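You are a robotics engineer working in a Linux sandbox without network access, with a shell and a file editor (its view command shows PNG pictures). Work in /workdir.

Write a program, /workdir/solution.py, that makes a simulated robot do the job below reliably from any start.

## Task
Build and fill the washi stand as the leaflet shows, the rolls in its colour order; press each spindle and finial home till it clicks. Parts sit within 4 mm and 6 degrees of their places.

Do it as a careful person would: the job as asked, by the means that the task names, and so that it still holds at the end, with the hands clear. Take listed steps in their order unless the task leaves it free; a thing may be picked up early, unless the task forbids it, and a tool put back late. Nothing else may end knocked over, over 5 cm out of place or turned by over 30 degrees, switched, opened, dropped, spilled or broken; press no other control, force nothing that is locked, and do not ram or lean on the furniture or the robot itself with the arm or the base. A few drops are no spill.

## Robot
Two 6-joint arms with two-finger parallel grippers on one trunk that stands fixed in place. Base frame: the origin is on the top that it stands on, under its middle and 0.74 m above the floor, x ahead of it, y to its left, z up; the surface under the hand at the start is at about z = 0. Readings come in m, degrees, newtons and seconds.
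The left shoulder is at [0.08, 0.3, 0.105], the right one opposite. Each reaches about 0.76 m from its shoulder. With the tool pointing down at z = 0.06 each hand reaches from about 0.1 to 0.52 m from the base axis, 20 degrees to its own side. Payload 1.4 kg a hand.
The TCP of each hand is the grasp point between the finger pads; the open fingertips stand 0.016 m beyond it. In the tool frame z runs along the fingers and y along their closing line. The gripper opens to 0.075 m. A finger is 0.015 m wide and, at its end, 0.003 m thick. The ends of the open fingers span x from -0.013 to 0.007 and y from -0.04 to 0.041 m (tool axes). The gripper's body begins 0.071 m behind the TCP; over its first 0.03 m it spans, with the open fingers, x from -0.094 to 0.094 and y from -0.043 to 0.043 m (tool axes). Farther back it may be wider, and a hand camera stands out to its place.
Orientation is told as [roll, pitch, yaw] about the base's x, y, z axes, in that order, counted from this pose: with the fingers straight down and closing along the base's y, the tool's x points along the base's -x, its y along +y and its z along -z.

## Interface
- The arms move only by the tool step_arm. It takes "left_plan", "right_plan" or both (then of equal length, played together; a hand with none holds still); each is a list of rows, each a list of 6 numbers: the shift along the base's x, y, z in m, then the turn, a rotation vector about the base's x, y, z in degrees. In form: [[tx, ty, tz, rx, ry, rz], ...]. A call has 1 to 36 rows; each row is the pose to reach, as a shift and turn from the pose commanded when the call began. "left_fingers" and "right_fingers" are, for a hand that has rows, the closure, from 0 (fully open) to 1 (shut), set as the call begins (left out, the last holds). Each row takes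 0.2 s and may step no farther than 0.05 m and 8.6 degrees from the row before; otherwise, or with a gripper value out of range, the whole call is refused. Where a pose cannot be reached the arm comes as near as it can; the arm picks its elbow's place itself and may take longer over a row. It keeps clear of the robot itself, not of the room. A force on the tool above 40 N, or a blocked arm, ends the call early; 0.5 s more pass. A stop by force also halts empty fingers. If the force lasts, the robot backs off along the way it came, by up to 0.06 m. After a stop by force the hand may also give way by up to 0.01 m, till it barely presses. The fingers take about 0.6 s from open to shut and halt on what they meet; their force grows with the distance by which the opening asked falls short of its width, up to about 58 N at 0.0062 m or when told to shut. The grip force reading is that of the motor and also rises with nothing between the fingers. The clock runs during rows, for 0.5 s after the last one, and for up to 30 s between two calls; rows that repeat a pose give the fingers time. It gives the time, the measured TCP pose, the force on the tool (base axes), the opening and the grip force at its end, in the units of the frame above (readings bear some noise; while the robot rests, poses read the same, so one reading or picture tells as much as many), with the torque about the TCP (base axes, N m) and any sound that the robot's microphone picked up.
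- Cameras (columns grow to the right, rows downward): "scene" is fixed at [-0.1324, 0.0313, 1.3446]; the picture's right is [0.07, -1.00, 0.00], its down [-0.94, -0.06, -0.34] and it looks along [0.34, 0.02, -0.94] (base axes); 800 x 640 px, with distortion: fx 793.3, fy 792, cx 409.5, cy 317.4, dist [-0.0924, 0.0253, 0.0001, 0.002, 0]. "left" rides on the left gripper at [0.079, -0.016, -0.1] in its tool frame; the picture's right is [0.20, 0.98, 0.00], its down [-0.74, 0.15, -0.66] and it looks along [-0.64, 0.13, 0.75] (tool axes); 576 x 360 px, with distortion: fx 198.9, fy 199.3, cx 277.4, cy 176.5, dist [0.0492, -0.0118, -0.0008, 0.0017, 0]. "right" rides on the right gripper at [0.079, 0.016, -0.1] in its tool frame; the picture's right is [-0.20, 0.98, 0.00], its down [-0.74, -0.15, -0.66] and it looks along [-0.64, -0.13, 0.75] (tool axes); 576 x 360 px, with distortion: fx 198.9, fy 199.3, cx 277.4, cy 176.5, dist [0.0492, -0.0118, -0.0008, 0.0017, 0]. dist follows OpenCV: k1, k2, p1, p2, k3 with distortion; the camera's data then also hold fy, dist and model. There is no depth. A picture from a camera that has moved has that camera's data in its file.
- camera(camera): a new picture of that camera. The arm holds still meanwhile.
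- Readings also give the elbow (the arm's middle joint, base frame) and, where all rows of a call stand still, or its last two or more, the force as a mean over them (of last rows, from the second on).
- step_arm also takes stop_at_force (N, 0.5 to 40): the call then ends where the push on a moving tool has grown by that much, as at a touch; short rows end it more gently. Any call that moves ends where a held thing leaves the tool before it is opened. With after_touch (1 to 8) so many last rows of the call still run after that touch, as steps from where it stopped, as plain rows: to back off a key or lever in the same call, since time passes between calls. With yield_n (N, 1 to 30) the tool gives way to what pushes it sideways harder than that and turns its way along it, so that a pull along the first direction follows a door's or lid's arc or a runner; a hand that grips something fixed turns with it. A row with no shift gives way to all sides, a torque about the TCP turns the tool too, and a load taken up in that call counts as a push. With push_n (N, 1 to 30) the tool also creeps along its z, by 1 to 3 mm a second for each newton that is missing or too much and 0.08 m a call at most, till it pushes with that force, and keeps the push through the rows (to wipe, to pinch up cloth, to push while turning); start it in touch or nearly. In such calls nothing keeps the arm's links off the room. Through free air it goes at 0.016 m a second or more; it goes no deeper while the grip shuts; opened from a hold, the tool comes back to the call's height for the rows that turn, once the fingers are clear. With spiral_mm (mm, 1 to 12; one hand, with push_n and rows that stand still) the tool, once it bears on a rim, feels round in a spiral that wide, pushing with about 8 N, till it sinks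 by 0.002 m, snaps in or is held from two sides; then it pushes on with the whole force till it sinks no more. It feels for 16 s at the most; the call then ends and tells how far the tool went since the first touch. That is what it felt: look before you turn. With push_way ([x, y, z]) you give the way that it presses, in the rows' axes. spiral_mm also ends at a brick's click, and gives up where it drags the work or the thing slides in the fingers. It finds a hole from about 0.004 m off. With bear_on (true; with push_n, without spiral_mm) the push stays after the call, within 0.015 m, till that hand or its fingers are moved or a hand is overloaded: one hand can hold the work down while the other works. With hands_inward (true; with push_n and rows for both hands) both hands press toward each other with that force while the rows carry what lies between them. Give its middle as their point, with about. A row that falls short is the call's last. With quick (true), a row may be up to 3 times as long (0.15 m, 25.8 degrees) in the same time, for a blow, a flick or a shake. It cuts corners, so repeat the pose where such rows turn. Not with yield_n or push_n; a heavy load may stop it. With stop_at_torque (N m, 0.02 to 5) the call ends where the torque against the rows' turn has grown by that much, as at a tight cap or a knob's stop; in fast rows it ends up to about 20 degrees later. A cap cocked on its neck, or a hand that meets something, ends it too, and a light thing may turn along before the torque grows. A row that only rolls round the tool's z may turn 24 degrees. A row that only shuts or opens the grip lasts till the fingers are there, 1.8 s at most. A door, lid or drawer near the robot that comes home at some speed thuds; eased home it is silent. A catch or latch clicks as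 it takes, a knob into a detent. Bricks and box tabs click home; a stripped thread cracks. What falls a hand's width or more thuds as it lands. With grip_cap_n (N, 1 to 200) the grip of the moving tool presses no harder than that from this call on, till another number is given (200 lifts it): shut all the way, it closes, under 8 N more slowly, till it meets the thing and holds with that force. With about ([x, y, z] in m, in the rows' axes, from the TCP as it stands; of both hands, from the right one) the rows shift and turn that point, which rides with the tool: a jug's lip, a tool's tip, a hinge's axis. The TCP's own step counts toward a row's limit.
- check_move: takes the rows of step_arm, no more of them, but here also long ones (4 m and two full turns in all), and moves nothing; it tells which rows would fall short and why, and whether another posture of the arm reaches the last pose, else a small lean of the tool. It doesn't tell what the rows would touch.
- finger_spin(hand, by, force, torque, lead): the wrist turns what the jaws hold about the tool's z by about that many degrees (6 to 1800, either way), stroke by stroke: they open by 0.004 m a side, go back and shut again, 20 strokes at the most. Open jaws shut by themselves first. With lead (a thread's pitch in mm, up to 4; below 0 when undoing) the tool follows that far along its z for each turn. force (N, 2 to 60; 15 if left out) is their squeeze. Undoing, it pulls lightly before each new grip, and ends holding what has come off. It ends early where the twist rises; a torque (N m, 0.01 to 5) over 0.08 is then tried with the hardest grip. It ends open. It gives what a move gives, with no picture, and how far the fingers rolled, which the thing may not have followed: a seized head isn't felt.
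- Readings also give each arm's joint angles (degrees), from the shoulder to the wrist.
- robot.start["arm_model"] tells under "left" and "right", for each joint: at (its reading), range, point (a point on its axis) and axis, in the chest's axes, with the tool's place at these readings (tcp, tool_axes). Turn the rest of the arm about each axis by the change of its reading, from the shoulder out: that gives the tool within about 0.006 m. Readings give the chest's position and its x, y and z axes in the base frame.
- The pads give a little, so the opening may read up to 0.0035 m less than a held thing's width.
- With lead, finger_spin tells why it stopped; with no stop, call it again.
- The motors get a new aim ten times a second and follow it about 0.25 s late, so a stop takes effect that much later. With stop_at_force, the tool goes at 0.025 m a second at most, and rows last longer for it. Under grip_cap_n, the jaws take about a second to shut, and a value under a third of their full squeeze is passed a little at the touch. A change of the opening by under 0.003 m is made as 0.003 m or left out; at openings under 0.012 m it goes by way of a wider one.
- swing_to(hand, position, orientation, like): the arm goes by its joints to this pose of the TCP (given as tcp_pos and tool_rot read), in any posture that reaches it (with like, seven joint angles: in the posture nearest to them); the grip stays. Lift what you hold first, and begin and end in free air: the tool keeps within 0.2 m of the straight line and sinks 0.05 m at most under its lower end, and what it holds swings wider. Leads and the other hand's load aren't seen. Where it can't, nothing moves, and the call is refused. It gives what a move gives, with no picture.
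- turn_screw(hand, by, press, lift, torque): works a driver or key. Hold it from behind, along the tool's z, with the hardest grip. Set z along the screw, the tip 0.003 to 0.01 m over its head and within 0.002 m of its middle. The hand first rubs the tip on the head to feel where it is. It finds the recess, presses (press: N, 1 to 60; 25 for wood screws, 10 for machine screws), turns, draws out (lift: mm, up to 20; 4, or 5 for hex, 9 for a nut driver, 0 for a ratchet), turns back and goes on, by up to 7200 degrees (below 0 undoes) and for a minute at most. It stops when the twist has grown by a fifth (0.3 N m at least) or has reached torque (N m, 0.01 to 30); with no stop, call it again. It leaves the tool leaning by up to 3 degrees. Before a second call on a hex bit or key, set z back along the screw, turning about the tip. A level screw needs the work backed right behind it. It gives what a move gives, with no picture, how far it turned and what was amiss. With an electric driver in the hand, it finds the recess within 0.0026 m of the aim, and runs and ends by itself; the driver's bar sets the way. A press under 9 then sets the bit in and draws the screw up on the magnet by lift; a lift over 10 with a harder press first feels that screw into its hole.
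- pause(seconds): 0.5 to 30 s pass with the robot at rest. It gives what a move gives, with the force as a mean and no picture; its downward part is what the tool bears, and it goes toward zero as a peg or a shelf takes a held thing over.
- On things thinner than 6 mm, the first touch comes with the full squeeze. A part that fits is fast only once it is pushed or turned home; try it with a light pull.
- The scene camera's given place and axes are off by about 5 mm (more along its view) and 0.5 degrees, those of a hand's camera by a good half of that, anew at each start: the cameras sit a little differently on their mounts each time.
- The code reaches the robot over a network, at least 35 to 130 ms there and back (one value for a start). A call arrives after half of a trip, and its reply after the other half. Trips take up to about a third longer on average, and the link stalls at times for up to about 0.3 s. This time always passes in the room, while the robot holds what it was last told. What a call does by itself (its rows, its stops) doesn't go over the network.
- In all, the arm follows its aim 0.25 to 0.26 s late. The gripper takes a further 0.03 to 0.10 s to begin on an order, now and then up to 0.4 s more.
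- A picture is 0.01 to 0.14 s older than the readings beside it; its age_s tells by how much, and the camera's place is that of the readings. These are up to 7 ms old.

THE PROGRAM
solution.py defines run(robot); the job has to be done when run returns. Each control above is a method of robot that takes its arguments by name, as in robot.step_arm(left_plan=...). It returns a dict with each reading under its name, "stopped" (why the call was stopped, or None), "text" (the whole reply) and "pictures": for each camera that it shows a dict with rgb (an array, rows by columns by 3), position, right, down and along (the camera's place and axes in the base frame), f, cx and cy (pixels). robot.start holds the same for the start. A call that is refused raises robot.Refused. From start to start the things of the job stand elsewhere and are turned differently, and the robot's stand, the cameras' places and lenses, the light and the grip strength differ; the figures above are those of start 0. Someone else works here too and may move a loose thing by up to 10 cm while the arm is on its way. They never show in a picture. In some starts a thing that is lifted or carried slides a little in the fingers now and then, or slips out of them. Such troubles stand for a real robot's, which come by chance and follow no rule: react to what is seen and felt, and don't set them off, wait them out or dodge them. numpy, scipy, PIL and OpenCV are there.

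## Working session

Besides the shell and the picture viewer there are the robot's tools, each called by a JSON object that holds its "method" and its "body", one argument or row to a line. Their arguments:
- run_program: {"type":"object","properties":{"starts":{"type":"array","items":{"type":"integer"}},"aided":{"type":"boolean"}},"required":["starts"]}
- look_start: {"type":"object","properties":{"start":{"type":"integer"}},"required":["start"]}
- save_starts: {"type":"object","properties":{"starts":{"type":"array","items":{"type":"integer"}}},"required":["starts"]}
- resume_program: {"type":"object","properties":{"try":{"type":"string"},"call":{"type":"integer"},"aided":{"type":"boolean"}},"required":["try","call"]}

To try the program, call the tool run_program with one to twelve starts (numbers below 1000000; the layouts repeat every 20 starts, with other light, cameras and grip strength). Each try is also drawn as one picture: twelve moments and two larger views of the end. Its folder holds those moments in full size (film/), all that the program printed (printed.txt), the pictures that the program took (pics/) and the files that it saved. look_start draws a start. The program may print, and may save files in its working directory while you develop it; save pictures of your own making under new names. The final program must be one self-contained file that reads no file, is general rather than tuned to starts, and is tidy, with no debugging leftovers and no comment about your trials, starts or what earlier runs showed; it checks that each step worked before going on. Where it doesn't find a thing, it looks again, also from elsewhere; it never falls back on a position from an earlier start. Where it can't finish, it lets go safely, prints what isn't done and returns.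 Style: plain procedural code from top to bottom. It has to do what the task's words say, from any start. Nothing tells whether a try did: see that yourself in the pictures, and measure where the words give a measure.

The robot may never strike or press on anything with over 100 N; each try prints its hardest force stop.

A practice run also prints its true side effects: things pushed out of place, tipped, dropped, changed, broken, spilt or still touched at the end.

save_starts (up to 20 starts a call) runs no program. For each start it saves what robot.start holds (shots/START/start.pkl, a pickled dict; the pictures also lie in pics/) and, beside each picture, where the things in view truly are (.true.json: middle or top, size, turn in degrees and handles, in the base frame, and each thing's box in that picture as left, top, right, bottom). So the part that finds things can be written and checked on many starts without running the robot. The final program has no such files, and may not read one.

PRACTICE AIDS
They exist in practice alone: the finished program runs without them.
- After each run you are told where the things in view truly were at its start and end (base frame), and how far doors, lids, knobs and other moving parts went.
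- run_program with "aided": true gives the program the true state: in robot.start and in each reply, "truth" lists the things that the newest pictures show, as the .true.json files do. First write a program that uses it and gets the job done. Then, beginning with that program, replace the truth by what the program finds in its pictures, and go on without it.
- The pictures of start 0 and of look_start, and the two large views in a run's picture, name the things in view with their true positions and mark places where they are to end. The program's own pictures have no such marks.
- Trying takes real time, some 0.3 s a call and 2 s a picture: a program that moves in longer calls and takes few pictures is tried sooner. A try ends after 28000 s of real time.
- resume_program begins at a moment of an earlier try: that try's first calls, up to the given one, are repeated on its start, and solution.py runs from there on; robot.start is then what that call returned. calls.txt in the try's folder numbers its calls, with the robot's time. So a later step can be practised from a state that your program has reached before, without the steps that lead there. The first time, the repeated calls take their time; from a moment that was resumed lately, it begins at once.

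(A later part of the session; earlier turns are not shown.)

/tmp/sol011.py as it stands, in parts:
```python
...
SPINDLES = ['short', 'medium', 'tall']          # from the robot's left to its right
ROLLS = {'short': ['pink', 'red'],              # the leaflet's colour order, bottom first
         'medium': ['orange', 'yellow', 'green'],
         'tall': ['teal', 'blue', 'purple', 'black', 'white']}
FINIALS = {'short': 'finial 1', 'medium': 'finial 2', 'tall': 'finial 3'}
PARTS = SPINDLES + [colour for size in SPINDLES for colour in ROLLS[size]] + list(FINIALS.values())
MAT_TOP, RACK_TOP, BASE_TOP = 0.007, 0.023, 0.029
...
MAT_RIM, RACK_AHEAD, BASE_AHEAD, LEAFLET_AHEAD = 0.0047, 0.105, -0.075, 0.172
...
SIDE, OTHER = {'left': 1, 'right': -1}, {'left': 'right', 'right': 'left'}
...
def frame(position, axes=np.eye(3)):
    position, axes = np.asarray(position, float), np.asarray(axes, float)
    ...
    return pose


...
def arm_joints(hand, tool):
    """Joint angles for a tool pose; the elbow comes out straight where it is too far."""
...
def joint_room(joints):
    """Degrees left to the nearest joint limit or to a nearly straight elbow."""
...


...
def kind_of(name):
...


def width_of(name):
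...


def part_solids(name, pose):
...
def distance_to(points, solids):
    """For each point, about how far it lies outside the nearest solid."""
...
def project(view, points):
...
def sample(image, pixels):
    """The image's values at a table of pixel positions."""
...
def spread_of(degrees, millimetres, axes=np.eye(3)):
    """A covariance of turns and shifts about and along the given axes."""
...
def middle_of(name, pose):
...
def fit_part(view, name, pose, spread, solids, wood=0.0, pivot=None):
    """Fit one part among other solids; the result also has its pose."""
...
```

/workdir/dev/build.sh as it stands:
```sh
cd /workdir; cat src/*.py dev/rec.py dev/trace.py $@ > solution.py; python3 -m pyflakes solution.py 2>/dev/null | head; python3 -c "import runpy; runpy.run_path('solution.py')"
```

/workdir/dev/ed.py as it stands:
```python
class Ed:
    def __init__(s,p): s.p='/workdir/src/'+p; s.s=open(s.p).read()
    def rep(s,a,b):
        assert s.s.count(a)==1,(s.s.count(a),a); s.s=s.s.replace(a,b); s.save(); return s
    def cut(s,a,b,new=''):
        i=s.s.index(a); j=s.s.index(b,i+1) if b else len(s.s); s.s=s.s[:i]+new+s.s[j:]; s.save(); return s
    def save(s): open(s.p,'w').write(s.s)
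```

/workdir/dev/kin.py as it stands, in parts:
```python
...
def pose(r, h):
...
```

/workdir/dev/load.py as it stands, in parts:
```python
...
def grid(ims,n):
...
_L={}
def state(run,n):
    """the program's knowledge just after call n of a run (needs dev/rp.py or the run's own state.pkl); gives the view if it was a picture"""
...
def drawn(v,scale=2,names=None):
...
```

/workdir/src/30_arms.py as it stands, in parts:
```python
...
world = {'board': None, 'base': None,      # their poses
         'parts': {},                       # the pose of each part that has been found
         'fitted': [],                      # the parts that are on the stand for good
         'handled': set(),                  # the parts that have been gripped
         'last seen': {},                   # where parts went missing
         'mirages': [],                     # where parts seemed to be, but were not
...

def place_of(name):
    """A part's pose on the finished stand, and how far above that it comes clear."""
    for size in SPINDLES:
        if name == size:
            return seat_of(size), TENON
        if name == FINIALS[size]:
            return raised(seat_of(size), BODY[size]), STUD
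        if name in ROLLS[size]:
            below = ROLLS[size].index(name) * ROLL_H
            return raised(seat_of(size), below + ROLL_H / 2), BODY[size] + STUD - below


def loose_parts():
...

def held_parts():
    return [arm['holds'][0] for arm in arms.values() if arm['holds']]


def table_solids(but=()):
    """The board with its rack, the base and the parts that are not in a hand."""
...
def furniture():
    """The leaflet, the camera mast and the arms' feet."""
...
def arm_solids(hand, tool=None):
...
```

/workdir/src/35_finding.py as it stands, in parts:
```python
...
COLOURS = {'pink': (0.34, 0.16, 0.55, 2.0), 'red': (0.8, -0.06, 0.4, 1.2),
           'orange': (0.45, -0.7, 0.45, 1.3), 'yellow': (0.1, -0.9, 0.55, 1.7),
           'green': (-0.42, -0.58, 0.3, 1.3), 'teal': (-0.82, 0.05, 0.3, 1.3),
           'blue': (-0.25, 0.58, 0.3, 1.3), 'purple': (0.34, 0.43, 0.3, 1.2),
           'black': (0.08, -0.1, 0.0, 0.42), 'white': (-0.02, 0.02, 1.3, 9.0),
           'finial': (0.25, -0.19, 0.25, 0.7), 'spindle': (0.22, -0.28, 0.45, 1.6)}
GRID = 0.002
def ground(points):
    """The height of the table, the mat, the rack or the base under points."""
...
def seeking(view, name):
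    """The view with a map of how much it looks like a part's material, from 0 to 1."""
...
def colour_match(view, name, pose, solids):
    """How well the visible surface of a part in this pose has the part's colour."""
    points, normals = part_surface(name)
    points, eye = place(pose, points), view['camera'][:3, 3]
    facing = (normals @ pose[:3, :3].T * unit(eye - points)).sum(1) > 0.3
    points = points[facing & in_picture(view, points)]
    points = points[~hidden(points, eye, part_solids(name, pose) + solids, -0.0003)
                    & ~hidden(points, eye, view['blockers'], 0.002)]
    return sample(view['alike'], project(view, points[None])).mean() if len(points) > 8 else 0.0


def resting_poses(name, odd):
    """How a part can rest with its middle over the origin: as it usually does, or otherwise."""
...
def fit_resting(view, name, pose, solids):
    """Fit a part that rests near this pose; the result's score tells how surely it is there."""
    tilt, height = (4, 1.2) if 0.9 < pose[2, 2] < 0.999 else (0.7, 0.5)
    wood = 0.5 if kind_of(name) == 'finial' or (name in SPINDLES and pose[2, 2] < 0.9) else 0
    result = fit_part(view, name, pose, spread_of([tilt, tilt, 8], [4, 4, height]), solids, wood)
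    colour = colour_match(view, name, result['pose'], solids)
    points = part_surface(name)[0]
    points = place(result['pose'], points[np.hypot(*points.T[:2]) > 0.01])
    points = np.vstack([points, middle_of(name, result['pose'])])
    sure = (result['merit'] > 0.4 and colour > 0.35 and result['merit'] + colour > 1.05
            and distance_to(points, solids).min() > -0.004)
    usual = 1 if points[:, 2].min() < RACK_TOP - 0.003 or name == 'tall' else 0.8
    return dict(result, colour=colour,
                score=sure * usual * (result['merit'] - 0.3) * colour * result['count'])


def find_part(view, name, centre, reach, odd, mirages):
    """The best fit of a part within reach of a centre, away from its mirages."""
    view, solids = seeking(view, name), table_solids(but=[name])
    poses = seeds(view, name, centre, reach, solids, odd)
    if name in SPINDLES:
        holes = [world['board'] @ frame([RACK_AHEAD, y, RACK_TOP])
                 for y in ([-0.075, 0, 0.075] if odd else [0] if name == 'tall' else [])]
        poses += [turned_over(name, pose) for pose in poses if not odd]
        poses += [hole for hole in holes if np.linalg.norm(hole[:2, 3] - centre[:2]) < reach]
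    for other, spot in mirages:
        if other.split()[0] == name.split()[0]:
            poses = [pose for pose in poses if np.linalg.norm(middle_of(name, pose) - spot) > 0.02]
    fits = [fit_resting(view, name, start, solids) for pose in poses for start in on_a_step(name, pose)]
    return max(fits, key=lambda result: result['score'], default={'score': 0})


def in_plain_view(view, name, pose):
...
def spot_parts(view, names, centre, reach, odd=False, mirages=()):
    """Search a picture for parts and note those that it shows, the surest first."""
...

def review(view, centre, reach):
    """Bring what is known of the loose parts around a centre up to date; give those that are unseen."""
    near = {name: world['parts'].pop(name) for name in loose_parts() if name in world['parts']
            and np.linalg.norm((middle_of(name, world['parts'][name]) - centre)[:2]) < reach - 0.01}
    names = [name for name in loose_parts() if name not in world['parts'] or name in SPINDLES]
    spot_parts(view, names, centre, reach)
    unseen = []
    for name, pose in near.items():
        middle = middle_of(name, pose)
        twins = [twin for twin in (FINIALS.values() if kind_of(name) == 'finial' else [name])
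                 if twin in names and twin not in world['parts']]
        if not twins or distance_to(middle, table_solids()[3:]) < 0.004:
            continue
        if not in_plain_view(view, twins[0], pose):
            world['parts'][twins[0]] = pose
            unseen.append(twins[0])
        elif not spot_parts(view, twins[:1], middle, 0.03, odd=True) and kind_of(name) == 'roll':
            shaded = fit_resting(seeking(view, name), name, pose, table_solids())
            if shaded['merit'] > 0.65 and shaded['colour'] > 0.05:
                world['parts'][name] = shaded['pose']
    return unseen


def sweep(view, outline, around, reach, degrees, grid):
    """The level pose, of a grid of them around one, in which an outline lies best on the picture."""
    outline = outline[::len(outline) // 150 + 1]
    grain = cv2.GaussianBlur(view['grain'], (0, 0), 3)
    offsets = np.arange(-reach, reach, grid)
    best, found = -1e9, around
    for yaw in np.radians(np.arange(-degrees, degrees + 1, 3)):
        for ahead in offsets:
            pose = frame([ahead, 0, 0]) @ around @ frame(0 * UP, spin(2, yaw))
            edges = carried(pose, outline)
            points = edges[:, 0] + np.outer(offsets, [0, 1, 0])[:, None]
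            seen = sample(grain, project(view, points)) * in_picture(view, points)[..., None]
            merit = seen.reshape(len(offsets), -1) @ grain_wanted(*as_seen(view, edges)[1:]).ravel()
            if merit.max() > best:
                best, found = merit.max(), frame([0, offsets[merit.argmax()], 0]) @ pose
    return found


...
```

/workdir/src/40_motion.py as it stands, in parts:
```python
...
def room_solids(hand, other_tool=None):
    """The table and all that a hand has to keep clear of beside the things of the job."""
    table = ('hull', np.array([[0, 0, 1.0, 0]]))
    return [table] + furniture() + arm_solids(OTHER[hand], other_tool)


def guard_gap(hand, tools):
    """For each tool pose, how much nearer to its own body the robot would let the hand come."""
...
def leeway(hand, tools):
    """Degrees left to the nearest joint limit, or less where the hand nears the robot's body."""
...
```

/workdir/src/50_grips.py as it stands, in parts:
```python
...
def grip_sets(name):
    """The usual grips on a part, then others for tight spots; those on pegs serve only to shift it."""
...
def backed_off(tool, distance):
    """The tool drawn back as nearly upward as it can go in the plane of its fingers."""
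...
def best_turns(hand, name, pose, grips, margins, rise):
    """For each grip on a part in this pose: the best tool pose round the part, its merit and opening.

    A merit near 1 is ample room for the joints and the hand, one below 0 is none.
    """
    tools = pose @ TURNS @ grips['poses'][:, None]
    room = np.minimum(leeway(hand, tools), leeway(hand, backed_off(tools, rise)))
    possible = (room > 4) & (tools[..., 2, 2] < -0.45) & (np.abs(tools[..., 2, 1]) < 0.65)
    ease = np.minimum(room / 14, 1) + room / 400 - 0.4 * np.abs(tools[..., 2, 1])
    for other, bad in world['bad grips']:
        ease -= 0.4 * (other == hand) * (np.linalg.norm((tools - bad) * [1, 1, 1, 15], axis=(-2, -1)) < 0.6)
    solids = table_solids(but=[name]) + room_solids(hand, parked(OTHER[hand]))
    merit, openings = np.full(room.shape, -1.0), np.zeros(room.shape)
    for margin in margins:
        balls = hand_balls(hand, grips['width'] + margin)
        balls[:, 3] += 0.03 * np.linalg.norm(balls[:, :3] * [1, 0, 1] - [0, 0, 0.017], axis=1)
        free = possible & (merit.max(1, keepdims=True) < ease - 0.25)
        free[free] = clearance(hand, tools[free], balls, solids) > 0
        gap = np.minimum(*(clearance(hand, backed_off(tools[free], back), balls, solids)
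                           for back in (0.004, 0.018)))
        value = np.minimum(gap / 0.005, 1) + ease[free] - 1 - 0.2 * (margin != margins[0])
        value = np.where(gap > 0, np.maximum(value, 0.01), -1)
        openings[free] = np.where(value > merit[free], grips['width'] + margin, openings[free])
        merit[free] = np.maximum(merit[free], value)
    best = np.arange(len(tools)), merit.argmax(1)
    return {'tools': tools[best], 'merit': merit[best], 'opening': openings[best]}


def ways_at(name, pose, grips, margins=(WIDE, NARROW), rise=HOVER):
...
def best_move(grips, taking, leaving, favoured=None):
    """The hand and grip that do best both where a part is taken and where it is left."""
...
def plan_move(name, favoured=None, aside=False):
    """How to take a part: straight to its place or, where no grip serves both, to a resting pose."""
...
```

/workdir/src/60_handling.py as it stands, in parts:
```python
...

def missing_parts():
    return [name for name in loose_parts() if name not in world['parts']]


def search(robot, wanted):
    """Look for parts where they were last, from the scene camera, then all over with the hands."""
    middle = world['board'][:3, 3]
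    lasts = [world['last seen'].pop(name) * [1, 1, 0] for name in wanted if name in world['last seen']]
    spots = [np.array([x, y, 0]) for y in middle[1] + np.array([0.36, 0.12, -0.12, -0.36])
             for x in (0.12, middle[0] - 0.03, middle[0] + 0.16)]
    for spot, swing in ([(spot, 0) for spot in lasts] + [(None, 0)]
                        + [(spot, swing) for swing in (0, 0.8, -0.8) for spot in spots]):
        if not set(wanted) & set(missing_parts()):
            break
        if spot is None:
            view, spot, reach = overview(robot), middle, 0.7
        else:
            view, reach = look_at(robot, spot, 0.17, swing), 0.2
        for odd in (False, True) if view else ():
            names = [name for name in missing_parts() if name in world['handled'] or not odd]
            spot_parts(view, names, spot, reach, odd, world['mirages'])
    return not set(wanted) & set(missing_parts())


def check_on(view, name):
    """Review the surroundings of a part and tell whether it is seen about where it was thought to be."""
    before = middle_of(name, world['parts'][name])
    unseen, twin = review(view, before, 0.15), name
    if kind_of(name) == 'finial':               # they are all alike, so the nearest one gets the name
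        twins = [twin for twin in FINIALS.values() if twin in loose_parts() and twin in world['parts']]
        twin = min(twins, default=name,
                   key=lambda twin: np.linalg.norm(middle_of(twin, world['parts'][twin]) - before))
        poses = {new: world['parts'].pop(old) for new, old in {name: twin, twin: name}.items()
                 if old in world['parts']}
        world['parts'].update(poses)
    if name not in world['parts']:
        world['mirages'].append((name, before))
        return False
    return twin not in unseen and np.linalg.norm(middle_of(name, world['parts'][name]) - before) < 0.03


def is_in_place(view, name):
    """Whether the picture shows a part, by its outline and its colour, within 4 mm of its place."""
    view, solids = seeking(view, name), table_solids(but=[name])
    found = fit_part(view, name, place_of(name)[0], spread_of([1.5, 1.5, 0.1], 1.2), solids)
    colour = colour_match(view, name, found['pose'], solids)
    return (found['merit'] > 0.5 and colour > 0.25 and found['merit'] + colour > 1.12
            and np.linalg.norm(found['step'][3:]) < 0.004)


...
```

View /tmp/c.png

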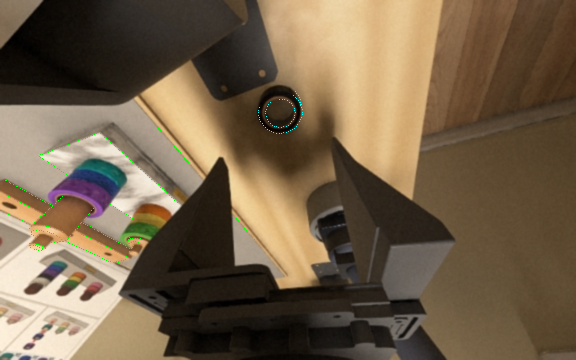

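```bash
cd /workdir; export OMP_NUM_THREADS=1 OPENBLAS_NUM_THREADS=1; cat > /tmp/a.py <<'E'
exec(open('dev/load.py').read())
ims=[]
for n in (29,209):
    v=state('013_start16',n); ims.append(drawn(v,2)[0:400,250:900])
    for name in ('short','teal'):
        if name not in world['parts']: continue
        P=world['parts'][name]; r=fit_resting(seeking(v,name),name,P,table_solids([name])); print(n,name,(middle_of(name,P)*1000).round(),P[:3,2].round(2),in_plain_view(v,name,P),{k:round(float(r[k]),2) for k in ('score','merit','colour','count')},(r['step'][3:]*1000).round())
        r=find_part(v,name,middle_of(name,P),0.15,False,()); print('   find',{k:round(float(r[k]),2) for k in ('score','merit','colour','count') if k in r})
cv2.imwrite('/tmp/c.png',grid(ims,2))
E
python3 /tmp/a.py
```

```text
29 short [470. -68.  20.] [-0.  1. -0.] True {'score': 0.0, 'merit': 0.38, 'colour': 0.89, 'count': 45.0} [1. 0. 0.]
   find {'score': 4.27, 'merit': 0.41, 'colour': 0.89, 'count': 43.0}
29 teal [340. -34.  15.] [-0.  0.  1.] False {'score': -0.0, 'merit': 0.0, 'colour': 0.0, 'count': 0.0} [0. 0. 0.]
   find {'score': 0.0}
209 short [470. -66.  20.] [-0.02 -1.    0.  ] True {'score': 0.0, 'merit': 0.35, 'colour': 0.81, 'count': 43.0} [1. 2. 0.]
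   find {'score': 6.27, 'merit': 0.51, 'colour': 0.8, 'count': 37.0}
209 teal [340. -34.  15.] [-0.  0.  1.] False {'score': -0.0, 'merit': 0.0, 'colour': 0.0, 'count': 0.0} [0. 0. 0.]
   find {'score': 0.0}
```

View /tmp/c.png

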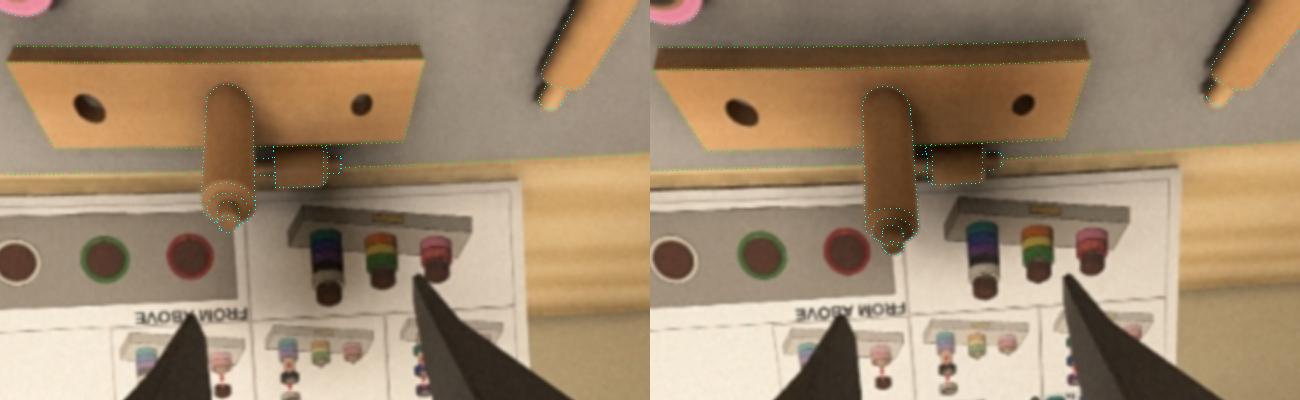

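```bash
cd /workdir; export OMP_NUM_THREADS=1 OPENBLAS_NUM_THREADS=1; cat > /tmp/e.py <<'E'
exec(open('dev/ed.py').read())
e=Ed('35_finding.py')
e.cut('''        if not in_plain_view(view, twins[0], pose):
''','''    return unseen
''','''        plain = in_plain_view(view, twins[0], pose)
        if plain and spot_parts(view, twins[:1], middle, 0.03, odd=True):
            continue
        faint = fit_resting(seeking(view, name), name, pose, table_solids())
        if plain and kind_of(name) == 'roll' and faint['merit'] > 0.65 and faint['colour'] > 0.02:
            world['parts'][name] = faint['pose']
        elif not plain or (faint['merit'] > 0.25 and faint['colour'] > 0.6):
            world['parts'][twins[0]] = pose
            unseen.append(twins[0])
''')
e.rep("if name not in world['parts'] or name in SPINDLES]","if name not in world['parts'] or name in SPINDLES[:2]]")
e.cut('''    usual = 1 if points''','''

def find_part''','''    if name in SPINDLES and pose[2, 2] < 0.9 and ground(points[-1]) == RACK_TOP:
        sure = False                            # the rack itself looks like a spindle lying on it
    usual = 1 if points[:, 2].min() < RACK_TOP - 0.003 or name == 'tall' else 0.8
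    return dict(result, colour=colour,
                score=sure * usual * (result['merit'] - 0.3) * colour * result['count'])
''')
e=Ed('40_motion.py')
e.rep('''    return [table] + furniture() + arm_solids(OTHER[hand], other_tool)
''','''    unknown = [rack_pose(0)] if 'tall' in missing_parts() else []
    return ([table] + furniture() + arm_solids(OTHER[hand], other_tool)
            + [solid for pose in unknown for solid in part_solids('tall', pose)])
''')
e.rep('''"""The table and all that a hand has to keep clear of beside the things of the job."""''','''"""All that a hand has to keep clear of beside the known things of the job."""''')
e=Ed('35_finding.py')
e.rep('''        holes = [world['board'] @ frame([RACK_AHEAD, y, RACK_TOP])
                 for y in ([-0.075, 0, 0.075] if odd else [0] if name == 'tall' else [])]
''','''        holes = [rack_pose(y) for y in ([-0.075, 0, 0.075] if odd else [0] if name == 'tall' else [])]
''')
e=Ed('30_arms.py')
e.rep('''def place_of(name):''','''def rack_pose(aside):
    """The pose of a spindle that stands in the rack, so far from its middle."""
    return world['board'] @ frame([RACK_AHEAD, aside, RACK_TOP])


def place_of(name):''')
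e.rep('''def held_parts():''','''def missing_parts():
    return [name for name in loose_parts() if name not in world['parts']]


def held_parts():''')
e=Ed('60_handling.py')
e.cut('def missing_parts():','def search(')
e=Ed('50_grips.py')
e.cut('''    room = np.minimum(leeway(''','''    for other, bad in''','''    ends = np.array([tools, backed_off(tools, rise)])
    room = joint_room(arm_joints(hand, ends.reshape(-1, 4, 4))).reshape(ends.shape[:3]).min(0)
    possible = (room > 4) & (tools[..., 2, 2] < -0.45) & (np.abs(tools[..., 2, 1]) < 0.65)
    guard = np.zeros(room.shape)
    guard[possible] = guard_gap(hand, ends[:, possible]).min(0)
    possible &= guard > -0.012
    ease = (np.minimum(room / 14, 1) + room / 400 - 0.4 * np.abs(tools[..., 2, 1])
            - 60 * np.maximum(0.015 - guard, 0))
''')
e.rep("value = np.where(gap > 0, np.maximum(value, 0.01), -1)","value = np.where(gap > 0, np.maximum(value, 0.01 * np.exp(value)), -1)")
e.rep("free = possible & (merit.max(1, keepdims=True) < ease - 0.25)","free = possible & (merit.max(1, keepdims=True) < np.maximum(ease - 0.25, 0.01))")
E
python3 /tmp/e.py; cat > /tmp/a.py <<'E'
exec(open('dev/load.py').read())
state('013_start16',562); name='black'
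t=time.time(); m=plan_move(name); print(m['merit'],m['hand'],m['rest'] is not None,np.degrees(arm_joints(m['hand'],m['tool'])).round(),guard_gap(m['hand'],m['tool']),time.time()-t)
for n in list(world['parts']):
    if n not in world['fitted']: del world['parts'][n]
world['board']=frame([0.45,0,0]); world['base']=world['board']@frame([BASE_AHEAD,0,0]); world['fitted']=[]; world['parts']={}
for name in ('black','finial 1'):
  print(name)
  for x in np.arange(0.2,0.0,-0.025):
    row=''
    for y in np.arange(0.5,-0.01,-0.025):
        P=frame([x,y,0])@resting_poses(name,False)[0]
        if distance_to(np.array([x,y,0.01]),furniture())<width_of(name)/2+0.002: row+='  ##'; continue
        g=grip_sets(name); W=[(k,ways_at(name,P,k)) for k in g]; m=max((best_move(k,w,w) for k,w in W),key=lambda m:m['merit'])
        row+='   -' if m['merit']<0 else f"{min(guard_gap(m['hand'],m['tool'])*1000,99):4.0f}"
    print(f'{x:.3f}',row,flush=True)
E
time python3 /tmp/a.py
```

```text
7.123721832540608e-05 right False [100.   2. 133.  65.  -0.  -0.] -0.00033673247202758994 1.0119829177856445
black
0.200   82  40  56  26  46  42  33  28  26  28  32  33  46  26  56  40  82  67  99  99  42
0.175   67  50  22  25  28  20  26  22  18  15  22  15  51  25  22  50  67  84  34  33  25
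0.150   51  16  18  20  21  11   0   8 -10  16  15  20  20  41  18  16  51  60  58  61  69
0.125   27  22  19  17  11  -3 -11  ##  ##  ##   4  12  22  17  19  22  39  38  35  29  39
0.100   31  16  16   6  ##  ##  ##  ##  ##  ##  ##  ##  ##  15  16  16  30  19  22  21  22
0.075   27  16  15   7  ##  ##  ##  ##  ##  ##  ##  ##  ##  14  17  16  24  18  25  22  20
0.050   28  19  16  13  ##  ##  ##  ##  ##  ##  ##  ##  ##   4  15  19  18  14  ##  ##  ##
0.025   33  19  22  18  ##  ##  ##  ##  ##  ##  ##  ##  ##   4  16  19  15   9  ##  ##  ##
finial 1
0.200   82  40  56  26  46  42  33  28  26  28  32  33  46  26  56  40  82  67  99  99  42
0.175   67  50  22  25  28  20  26  22  18  15  22  15  51  25  22  50  67  84  34  33  25
0.150   51  16  18  20  21  11   0   8 -10  16  15  20  20  41  18  16  51  60  58  61  69
0.125   27  22  19  17  11  -3 -11  -9  ##  -8   4  12  22  17  19  22  39  38  35  29  39
0.100   31  16  16   6  ##  ##  ##  ##  ##  ##  ##  ##  ##  15  16  16  30  19  22  21  22
0.075   27  16  15   7  ##  ##  ##  ##  ##  ##  ##  ##  ##  14  17  16  24  18  25  22  20
0.050   28  19  16  13  ##  ##  ##  ##  ##  ##  ##  ##  ##   4  15  19  18  14  15  ##  ##
0.025   33  19  22  18  ##  ##  ##  ##  ##  ##  ##  ##  ##   4  16  19  15   9  ##  ##  ##
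real	2m3.897s
user	1m59.025s
sys	0m4.834s
```

```bash
cd /workdir; export OMP_NUM_THREADS=1 OPENBLAS_NUM_THREADS=1; cat > /tmp/a.py <<'E'
exec(open('dev/load.py').read())
import re,collections
R=collections.defaultdict(list)
for run in ['011_start1','011_start6','011_start13','013_start19','013_start16','010_start0']:
    for l in open(f'runs/{run}/trace.txt'):
        m=re.match(r'\[(\d+)\]\s+in place (.*) True',l)
        if not m or m[2]==PARTS[-1]: continue
        try: v=state(run,int(m[1]))
        except KeyError: continue
        for name in PARTS:
            if name in world['fitted'] or name==m[2] or name in SPINDLES: continue
            seat=place_of(name)[0]
            size=[s for s in SPINDLES if name in ROLLS[s] or name==FINIALS[s]][0]; seq=[size]+ROLLS[size]+[FINIALS[size]]
            if seq[seq.index(name)-1] not in world['fitted']+[m[2]]: continue
            w,solids=seeking(v,name),table_solids(but=[name])
            f=fit_part(w,name,seat,spread_of([1.5,1.5,0.1],1.2),solids)
            if f['count']>30 and np.linalg.norm(f['step'][3:])<0.004: R[kind_of(name)].append((f['merit'],colour_match(w,name,f['pose'],solids),f['count'],name))
    _L.clear()
for k,v in R.items():
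    v.sort(reverse=True); print(k,len(v),[(round(float(a),2),round(float(b),2),c,n) for a,b,c,n in v[:14]])
E
time python3 /tmp/a.py; grep -h "in place" runs/013*/trace.txt | sed -E 's/.*in place ([a-z]+)( [0-9])? (True|False) ([0-9]+) m([0-9.-]+).*c([0-9.]+)/\1 \3 \4 \5 \6/' | awk '$4<0.72||$5<0.5' | sort | uniq | tr '\n' ';'
```

```text
roll 134 [(0.84, 0.0, 68, 'blue'), (0.83, 0.0, 61, 'blue'), (0.82, 0.03, 102, 'yellow'), (0.82, 0.0, 77, 'blue'), (0.79, 0.02, 105, 'yellow'), (0.79, 0.04, 109, 'black'), (0.78, 0.0, 64, 'blue'), (0.77, 0.0, 83, 'purple'), (0.75, 0.0, 103, 'black'), (0.74, 0.26, 118, 'white'), (0.74, 0.0, 95, 'black'), (0.73, 0.01, 106, 'yellow'), (0.7, 0.01, 97, 'black'), (0.7, 0.0, 67, 'blue')]
finial 63 [(0.89, 0.08, 58, 'finial 2'), (0.88, 0.17, 46, 'finial 1'), (0.88, 0.08, 62, 'finial 2'), (0.87, 0.24, 53, 'finial 1'), (0.86, 0.08, 64, 'finial 2'), (0.85, 0.18, 47, 'finial 1'), (0.84, 0.22, 54, 'finial 1'), (0.83, 0.07, 63, 'finial 2'), (0.82, 0.03, 60, 'finial 2'), (0.81, 0.07, 69, 'finial 2'), (0.8, 0.09, 64, 'finial 2'), (0.78, 0.13, 65, 'finial 2'), (0.74, 0.11, 64, 'finial 3'), (0.73, 0.08, 74, 'finial 2')]
black True 92 0.91 0.48;medium True 115 0.69 0.98;medium True 126 0.69 0.99;medium True 132 0.66 0.98;medium True 134 0.68 0.99;medium True 138 0.69 0.99;medium True 139 0.71 0.99;medium True 140 0.67 0.98;short True 109 0.71 0.97;short True 112 0.68 0.98;short True 120 0.65 0.98;short True 123 0.62 0.98;short True 126 0.56 0.98;short True 127 0.55 0.99;short True 128 0.61 0.99;short True 129 0.63 0.99;tall True 142 0.69 0.98;tall True 156 0.68 0.98;white False 106 0.81 0.09;white False 108 0.82 0.09;white False 117 0.89 0.00;white False 88 0.73 0.05;white False 90 0.78 0.04;white False 96 0.78 0.17;white False 98 0.80 0.14;
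real	0m15.286s
user	0m14.891s
sys	0m0.352s
```

```bash
cd /workdir; export OMP_NUM_THREADS=1 OPENBLAS_NUM_THREADS=1; cat > /tmp/a.py <<'E'
exec(open('dev/load.py').read())
import re,collections
COLOURS['shade']=(0.08,-0.13,0.55,9.0)
for run in ['011_start1','011_start6','011_start13','013_start19','010_start0','010_start17']:
    out=[]
    for l in open(f'runs/{run}/trace.txt'):
        m=re.match(r'\[(\d+)\]\s+in place (black|white) ',l)
        if not m: continue
        try: v=state(run,int(m[1]))
        except KeyError: continue
        name='white'; seat=place_of(name)[0]
        w,solids=seeking(v,name),table_solids(but=[name])
        f=fit_part(w,name,seat,spread_of([1.5,1.5,0.1],1.2),solids)
        s=seeking(v,'shade'); s['alike']=np.maximum(s['alike'],w['alike'])
        out.append(f"{'absent' if m[2]=='black' else 'there'} {f['merit']:.2f} {colour_match(w,name,f['pose'],solids):.2f} {colour_match(s,name,f['pose'],solids):.2f}")
    print(run,out); _L.clear()
E
time python3 /tmp/a.py
```

```text
011_start1 ['absent 0.74 0.26 0.39', 'there 0.77 0.92 0.92']
011_start6 ['absent 0.64 0.19 0.25', 'there 0.91 0.92 0.92']
011_start13 ['absent 0.65 0.15 0.22', 'there 0.91 0.68 0.85']
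013_start19 ['absent 0.68 0.10 0.27', 'there 0.89 0.00 0.93', 'there 0.82 0.09 0.87', 'there 0.78 0.17 0.88', 'there 0.73 0.05 0.77', 'there 0.81 0.09 0.89', 'there 0.80 0.14 0.86', 'there 0.78 0.04 0.74']
010_start0 ['absent 0.53 0.07 0.33', 'there 0.86 0.88 0.88']
010_start17 ['absent 0.70 0.02 0.21', 'there 0.90 0.93 0.93']
real	0m3.067s
user	0m2.761s
sys	0m0.279s
```

```bash
cd /workdir; export OMP_NUM_THREADS=1 OPENBLAS_NUM_THREADS=1; cat > /tmp/e.py <<'E'
exec(open('dev/ed.py').read())
e=Ed('35_finding.py')
e.rep("""'finial': (0.25, -0.19, 0.25, 0.7), 'spindle': (0.22, -0.28, 0.45, 1.6)}""","""'finial': (0.25, -0.19, 0.25, 0.7), 'spindle': (0.22, -0.28, 0.45, 1.6),
           'shade': (0.08, -0.13, 0.55, 9.0)}""")
e.rep("""    return sample(view['alike'], project(view, points[None])).mean() if len(points) > 8 else 0.0
""","""    if len(points) <= 8:
        return 0.0
    pixels = project(view, points[None])
    alike = sample(view['alike'], pixels)
    if name != 'white':
        return alike.mean()
    shaded = sample(seeking(view, 'shade')['alike'], pixels)    # white turns greyish in a shadow
    return max(alike.mean(), np.maximum(alike, shaded).mean() - 0.25)
""")
e.cut('def review(','def sweep(','''def review(view, centre, reach):
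    """Bring what is known of the loose parts around a centre up to date; give those left unconfirmed."""
    near = {name: world['parts'].pop(name) for name in loose_parts() if name in world['parts']
            and np.linalg.norm((middle_of(name, world['parts'][name]) - centre)[:2]) < reach - 0.01}
    names = [name for name in loose_parts() if name not in world['parts'] or name in SPINDLES[:2]]
    spot_parts(view, names, centre, reach)
    unconfirmed = []
    for name, pose in near.items():
        middle = middle_of(name, pose)
        twins = [twin for twin in (FINIALS.values() if kind_of(name) == 'finial' else [name])
                 if twin in names and twin not in world['parts']]
        if not twins or distance_to(middle, table_solids()[3:]) < 0.004:
            continue
        if in_plain_view(view, name, pose):
            mistaken = [other for other in loose_parts() if other not in names and kind_of(other) == kind_of(name)]
            if spot_parts(view, twins[:1], middle, 0.03, odd=True) or spot_parts(view, mistaken, middle, 0.02):
                continue
            faint = fit_resting(seeking(view, name), name, pose, table_solids())
            if faint['merit'] < 0.25 or faint['merit'] + faint['colour'] < 0.8:
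                continue
        world['parts'][twins[0]] = pose
        unconfirmed.append(twins[0])
    return unconfirmed


''')
e=Ed('60_handling.py')
e.rep("unseen, twin = review","unconfirmed, twin = review")
e.rep("twin not in unseen and","twin not in unconfirmed and")
e.rep("found['merit'] > 0.5 and colour > 0.25 and found['merit'] + colour > 1.12","found['merit'] > 0.45 and colour > 0.35 and found['merit'] + colour > 1.1")
E
python3 /tmp/e.py; bash dev/build.sh; grep -E "^\[(17[0-9])\]" runs/013_start3/trace.txt | cut -c1-140;  grep -E "^\[(32[0-9]|33[0-9]|34[0-2])\]" runs/013_start3/trace.txt | cut -c1-140; grep -E "^\[(32[4-9])\]" runs/013_start16/trace.txt | cut -c1-140
```

```text
[171]    look r 739/0.80 0.2d 0.9mm stand 384/0.80 
[171]    in place tall True 142 m0.69 [ 0.4  0.  -0.1] c0.98
[171] DONE tall t 35
[174]    look r 829/0.79 0.5d 2.3mm stand 482/0.82 
[174]    spot right  ['pink', 'black', 'green'] missing ['finial 2']
[174]  plan pink 1.02 right at [ 360.1 -214.7   14.6] ax [-0.01, -0.0, 1.0] lean -10 w43 o59 
[176]    look r 470/0.87 0.3d 4.1mm stand 259/0.89 
[176]    refit -0 m0.10 c0.01 [-6.3 -7.3  0.1]
[176]    spot right  ['green', 'pink', 'finial 2', 'black'] missing []
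[176] !! pink: it is not where it was
[178]    look r 850/0.84 0.5d 1.4mm stand 488/0.79 
[178]    spot right  ['pink', 'orange', 'black'] missing []
[178]  plan pink 1.02 right at [ 277.8 -240.3   14.5] ax [-0.01, 0.0, 1.0] lean -10 w43 o59 
[320]   sink 1 short -0.3 off [-0.6 -1.1  0.7] F [ 1.4 -3.8  1.6]
[323]    look l 810/0.65 0.4d 1.3mm stand 325/0.77 
[323]    in place blue True 108 m0.85 [-0.2  0.8 -0.8] c0.78
[323] DONE blue t 58
[326]    look r 277/0.75 0.9d 2.7mm stand 52/0.80 
[326]    spot right  ['purple', 'finial 3'] missing []
[326]  plan purple 0.96 right at [ 215.  -368.    14.7] ax [-0.0, 0.0, 1.0] lean -25 w43 o59 
[328]    look r 244/0.85 0.6d 1.4mm stand 0/0.00 
[328]    refit 49 m0.91 c0.66 [-0.5  0.   0.4]
[333]   gripped purple 0.0417 off [-0.8 -1.2 -0.2]
[334] !! purple: it slipped from the fingers
[337]    look l 185/0.86 0.6d 2.7mm stand 43/0.76 
[337]    spot left  ['purple'] missing []
[340]    look r 260/0.78 0.9d 2.6mm stand 48/0.83 
[340]    spot right  ['purple', 'finial 3'] missing []
[340]  plan purple 0.96 right at [ 218.1 -367.5   14.6] ax [-0.0, 0.0, 1.0] lean -25 w43 o59 
[342]    look r 250/0.82 0.6d 1.3mm stand 0/0.00 
[342]    refit 48 m0.91 c0.65 [-0.5 -0.3  0.5]
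[324]    look l 412/0.79 0.4d 1.5mm stand 62/0.99 
[324]    spot left  ['white', 'teal', 'medium', 'finial 1'] missing []
[324]  plan medium 0.93 left at [400.5  86.3  20. ] ax [-1.0, 0.03, -0.0] lean -45 w25 o41 
[326]    look l 373/0.62 0.3d 2.7mm stand 0/0.00 
[326]    refit -0 m-0.00 c0.01 [-0.1  2.2  0. ]
[326]    spot left  ['white', 'teal', 'medium'] missing ['finial 1']
[326]    spot left odd [] missing ['finial 1']
[326] !! medium: it is not where it was
[328]    look l 403/0.76 0.5d 1.9mm stand 0/0.00 
[328]    spot left  ['medium', 'finial 1', 'finial 3', 'blue'] missing ['white']
[328]  plan medium 0.43 left at [449.  135.5  20. ] ax [0.69, -0.73, 0.01] lean 110 w25 o41 RELAY
```

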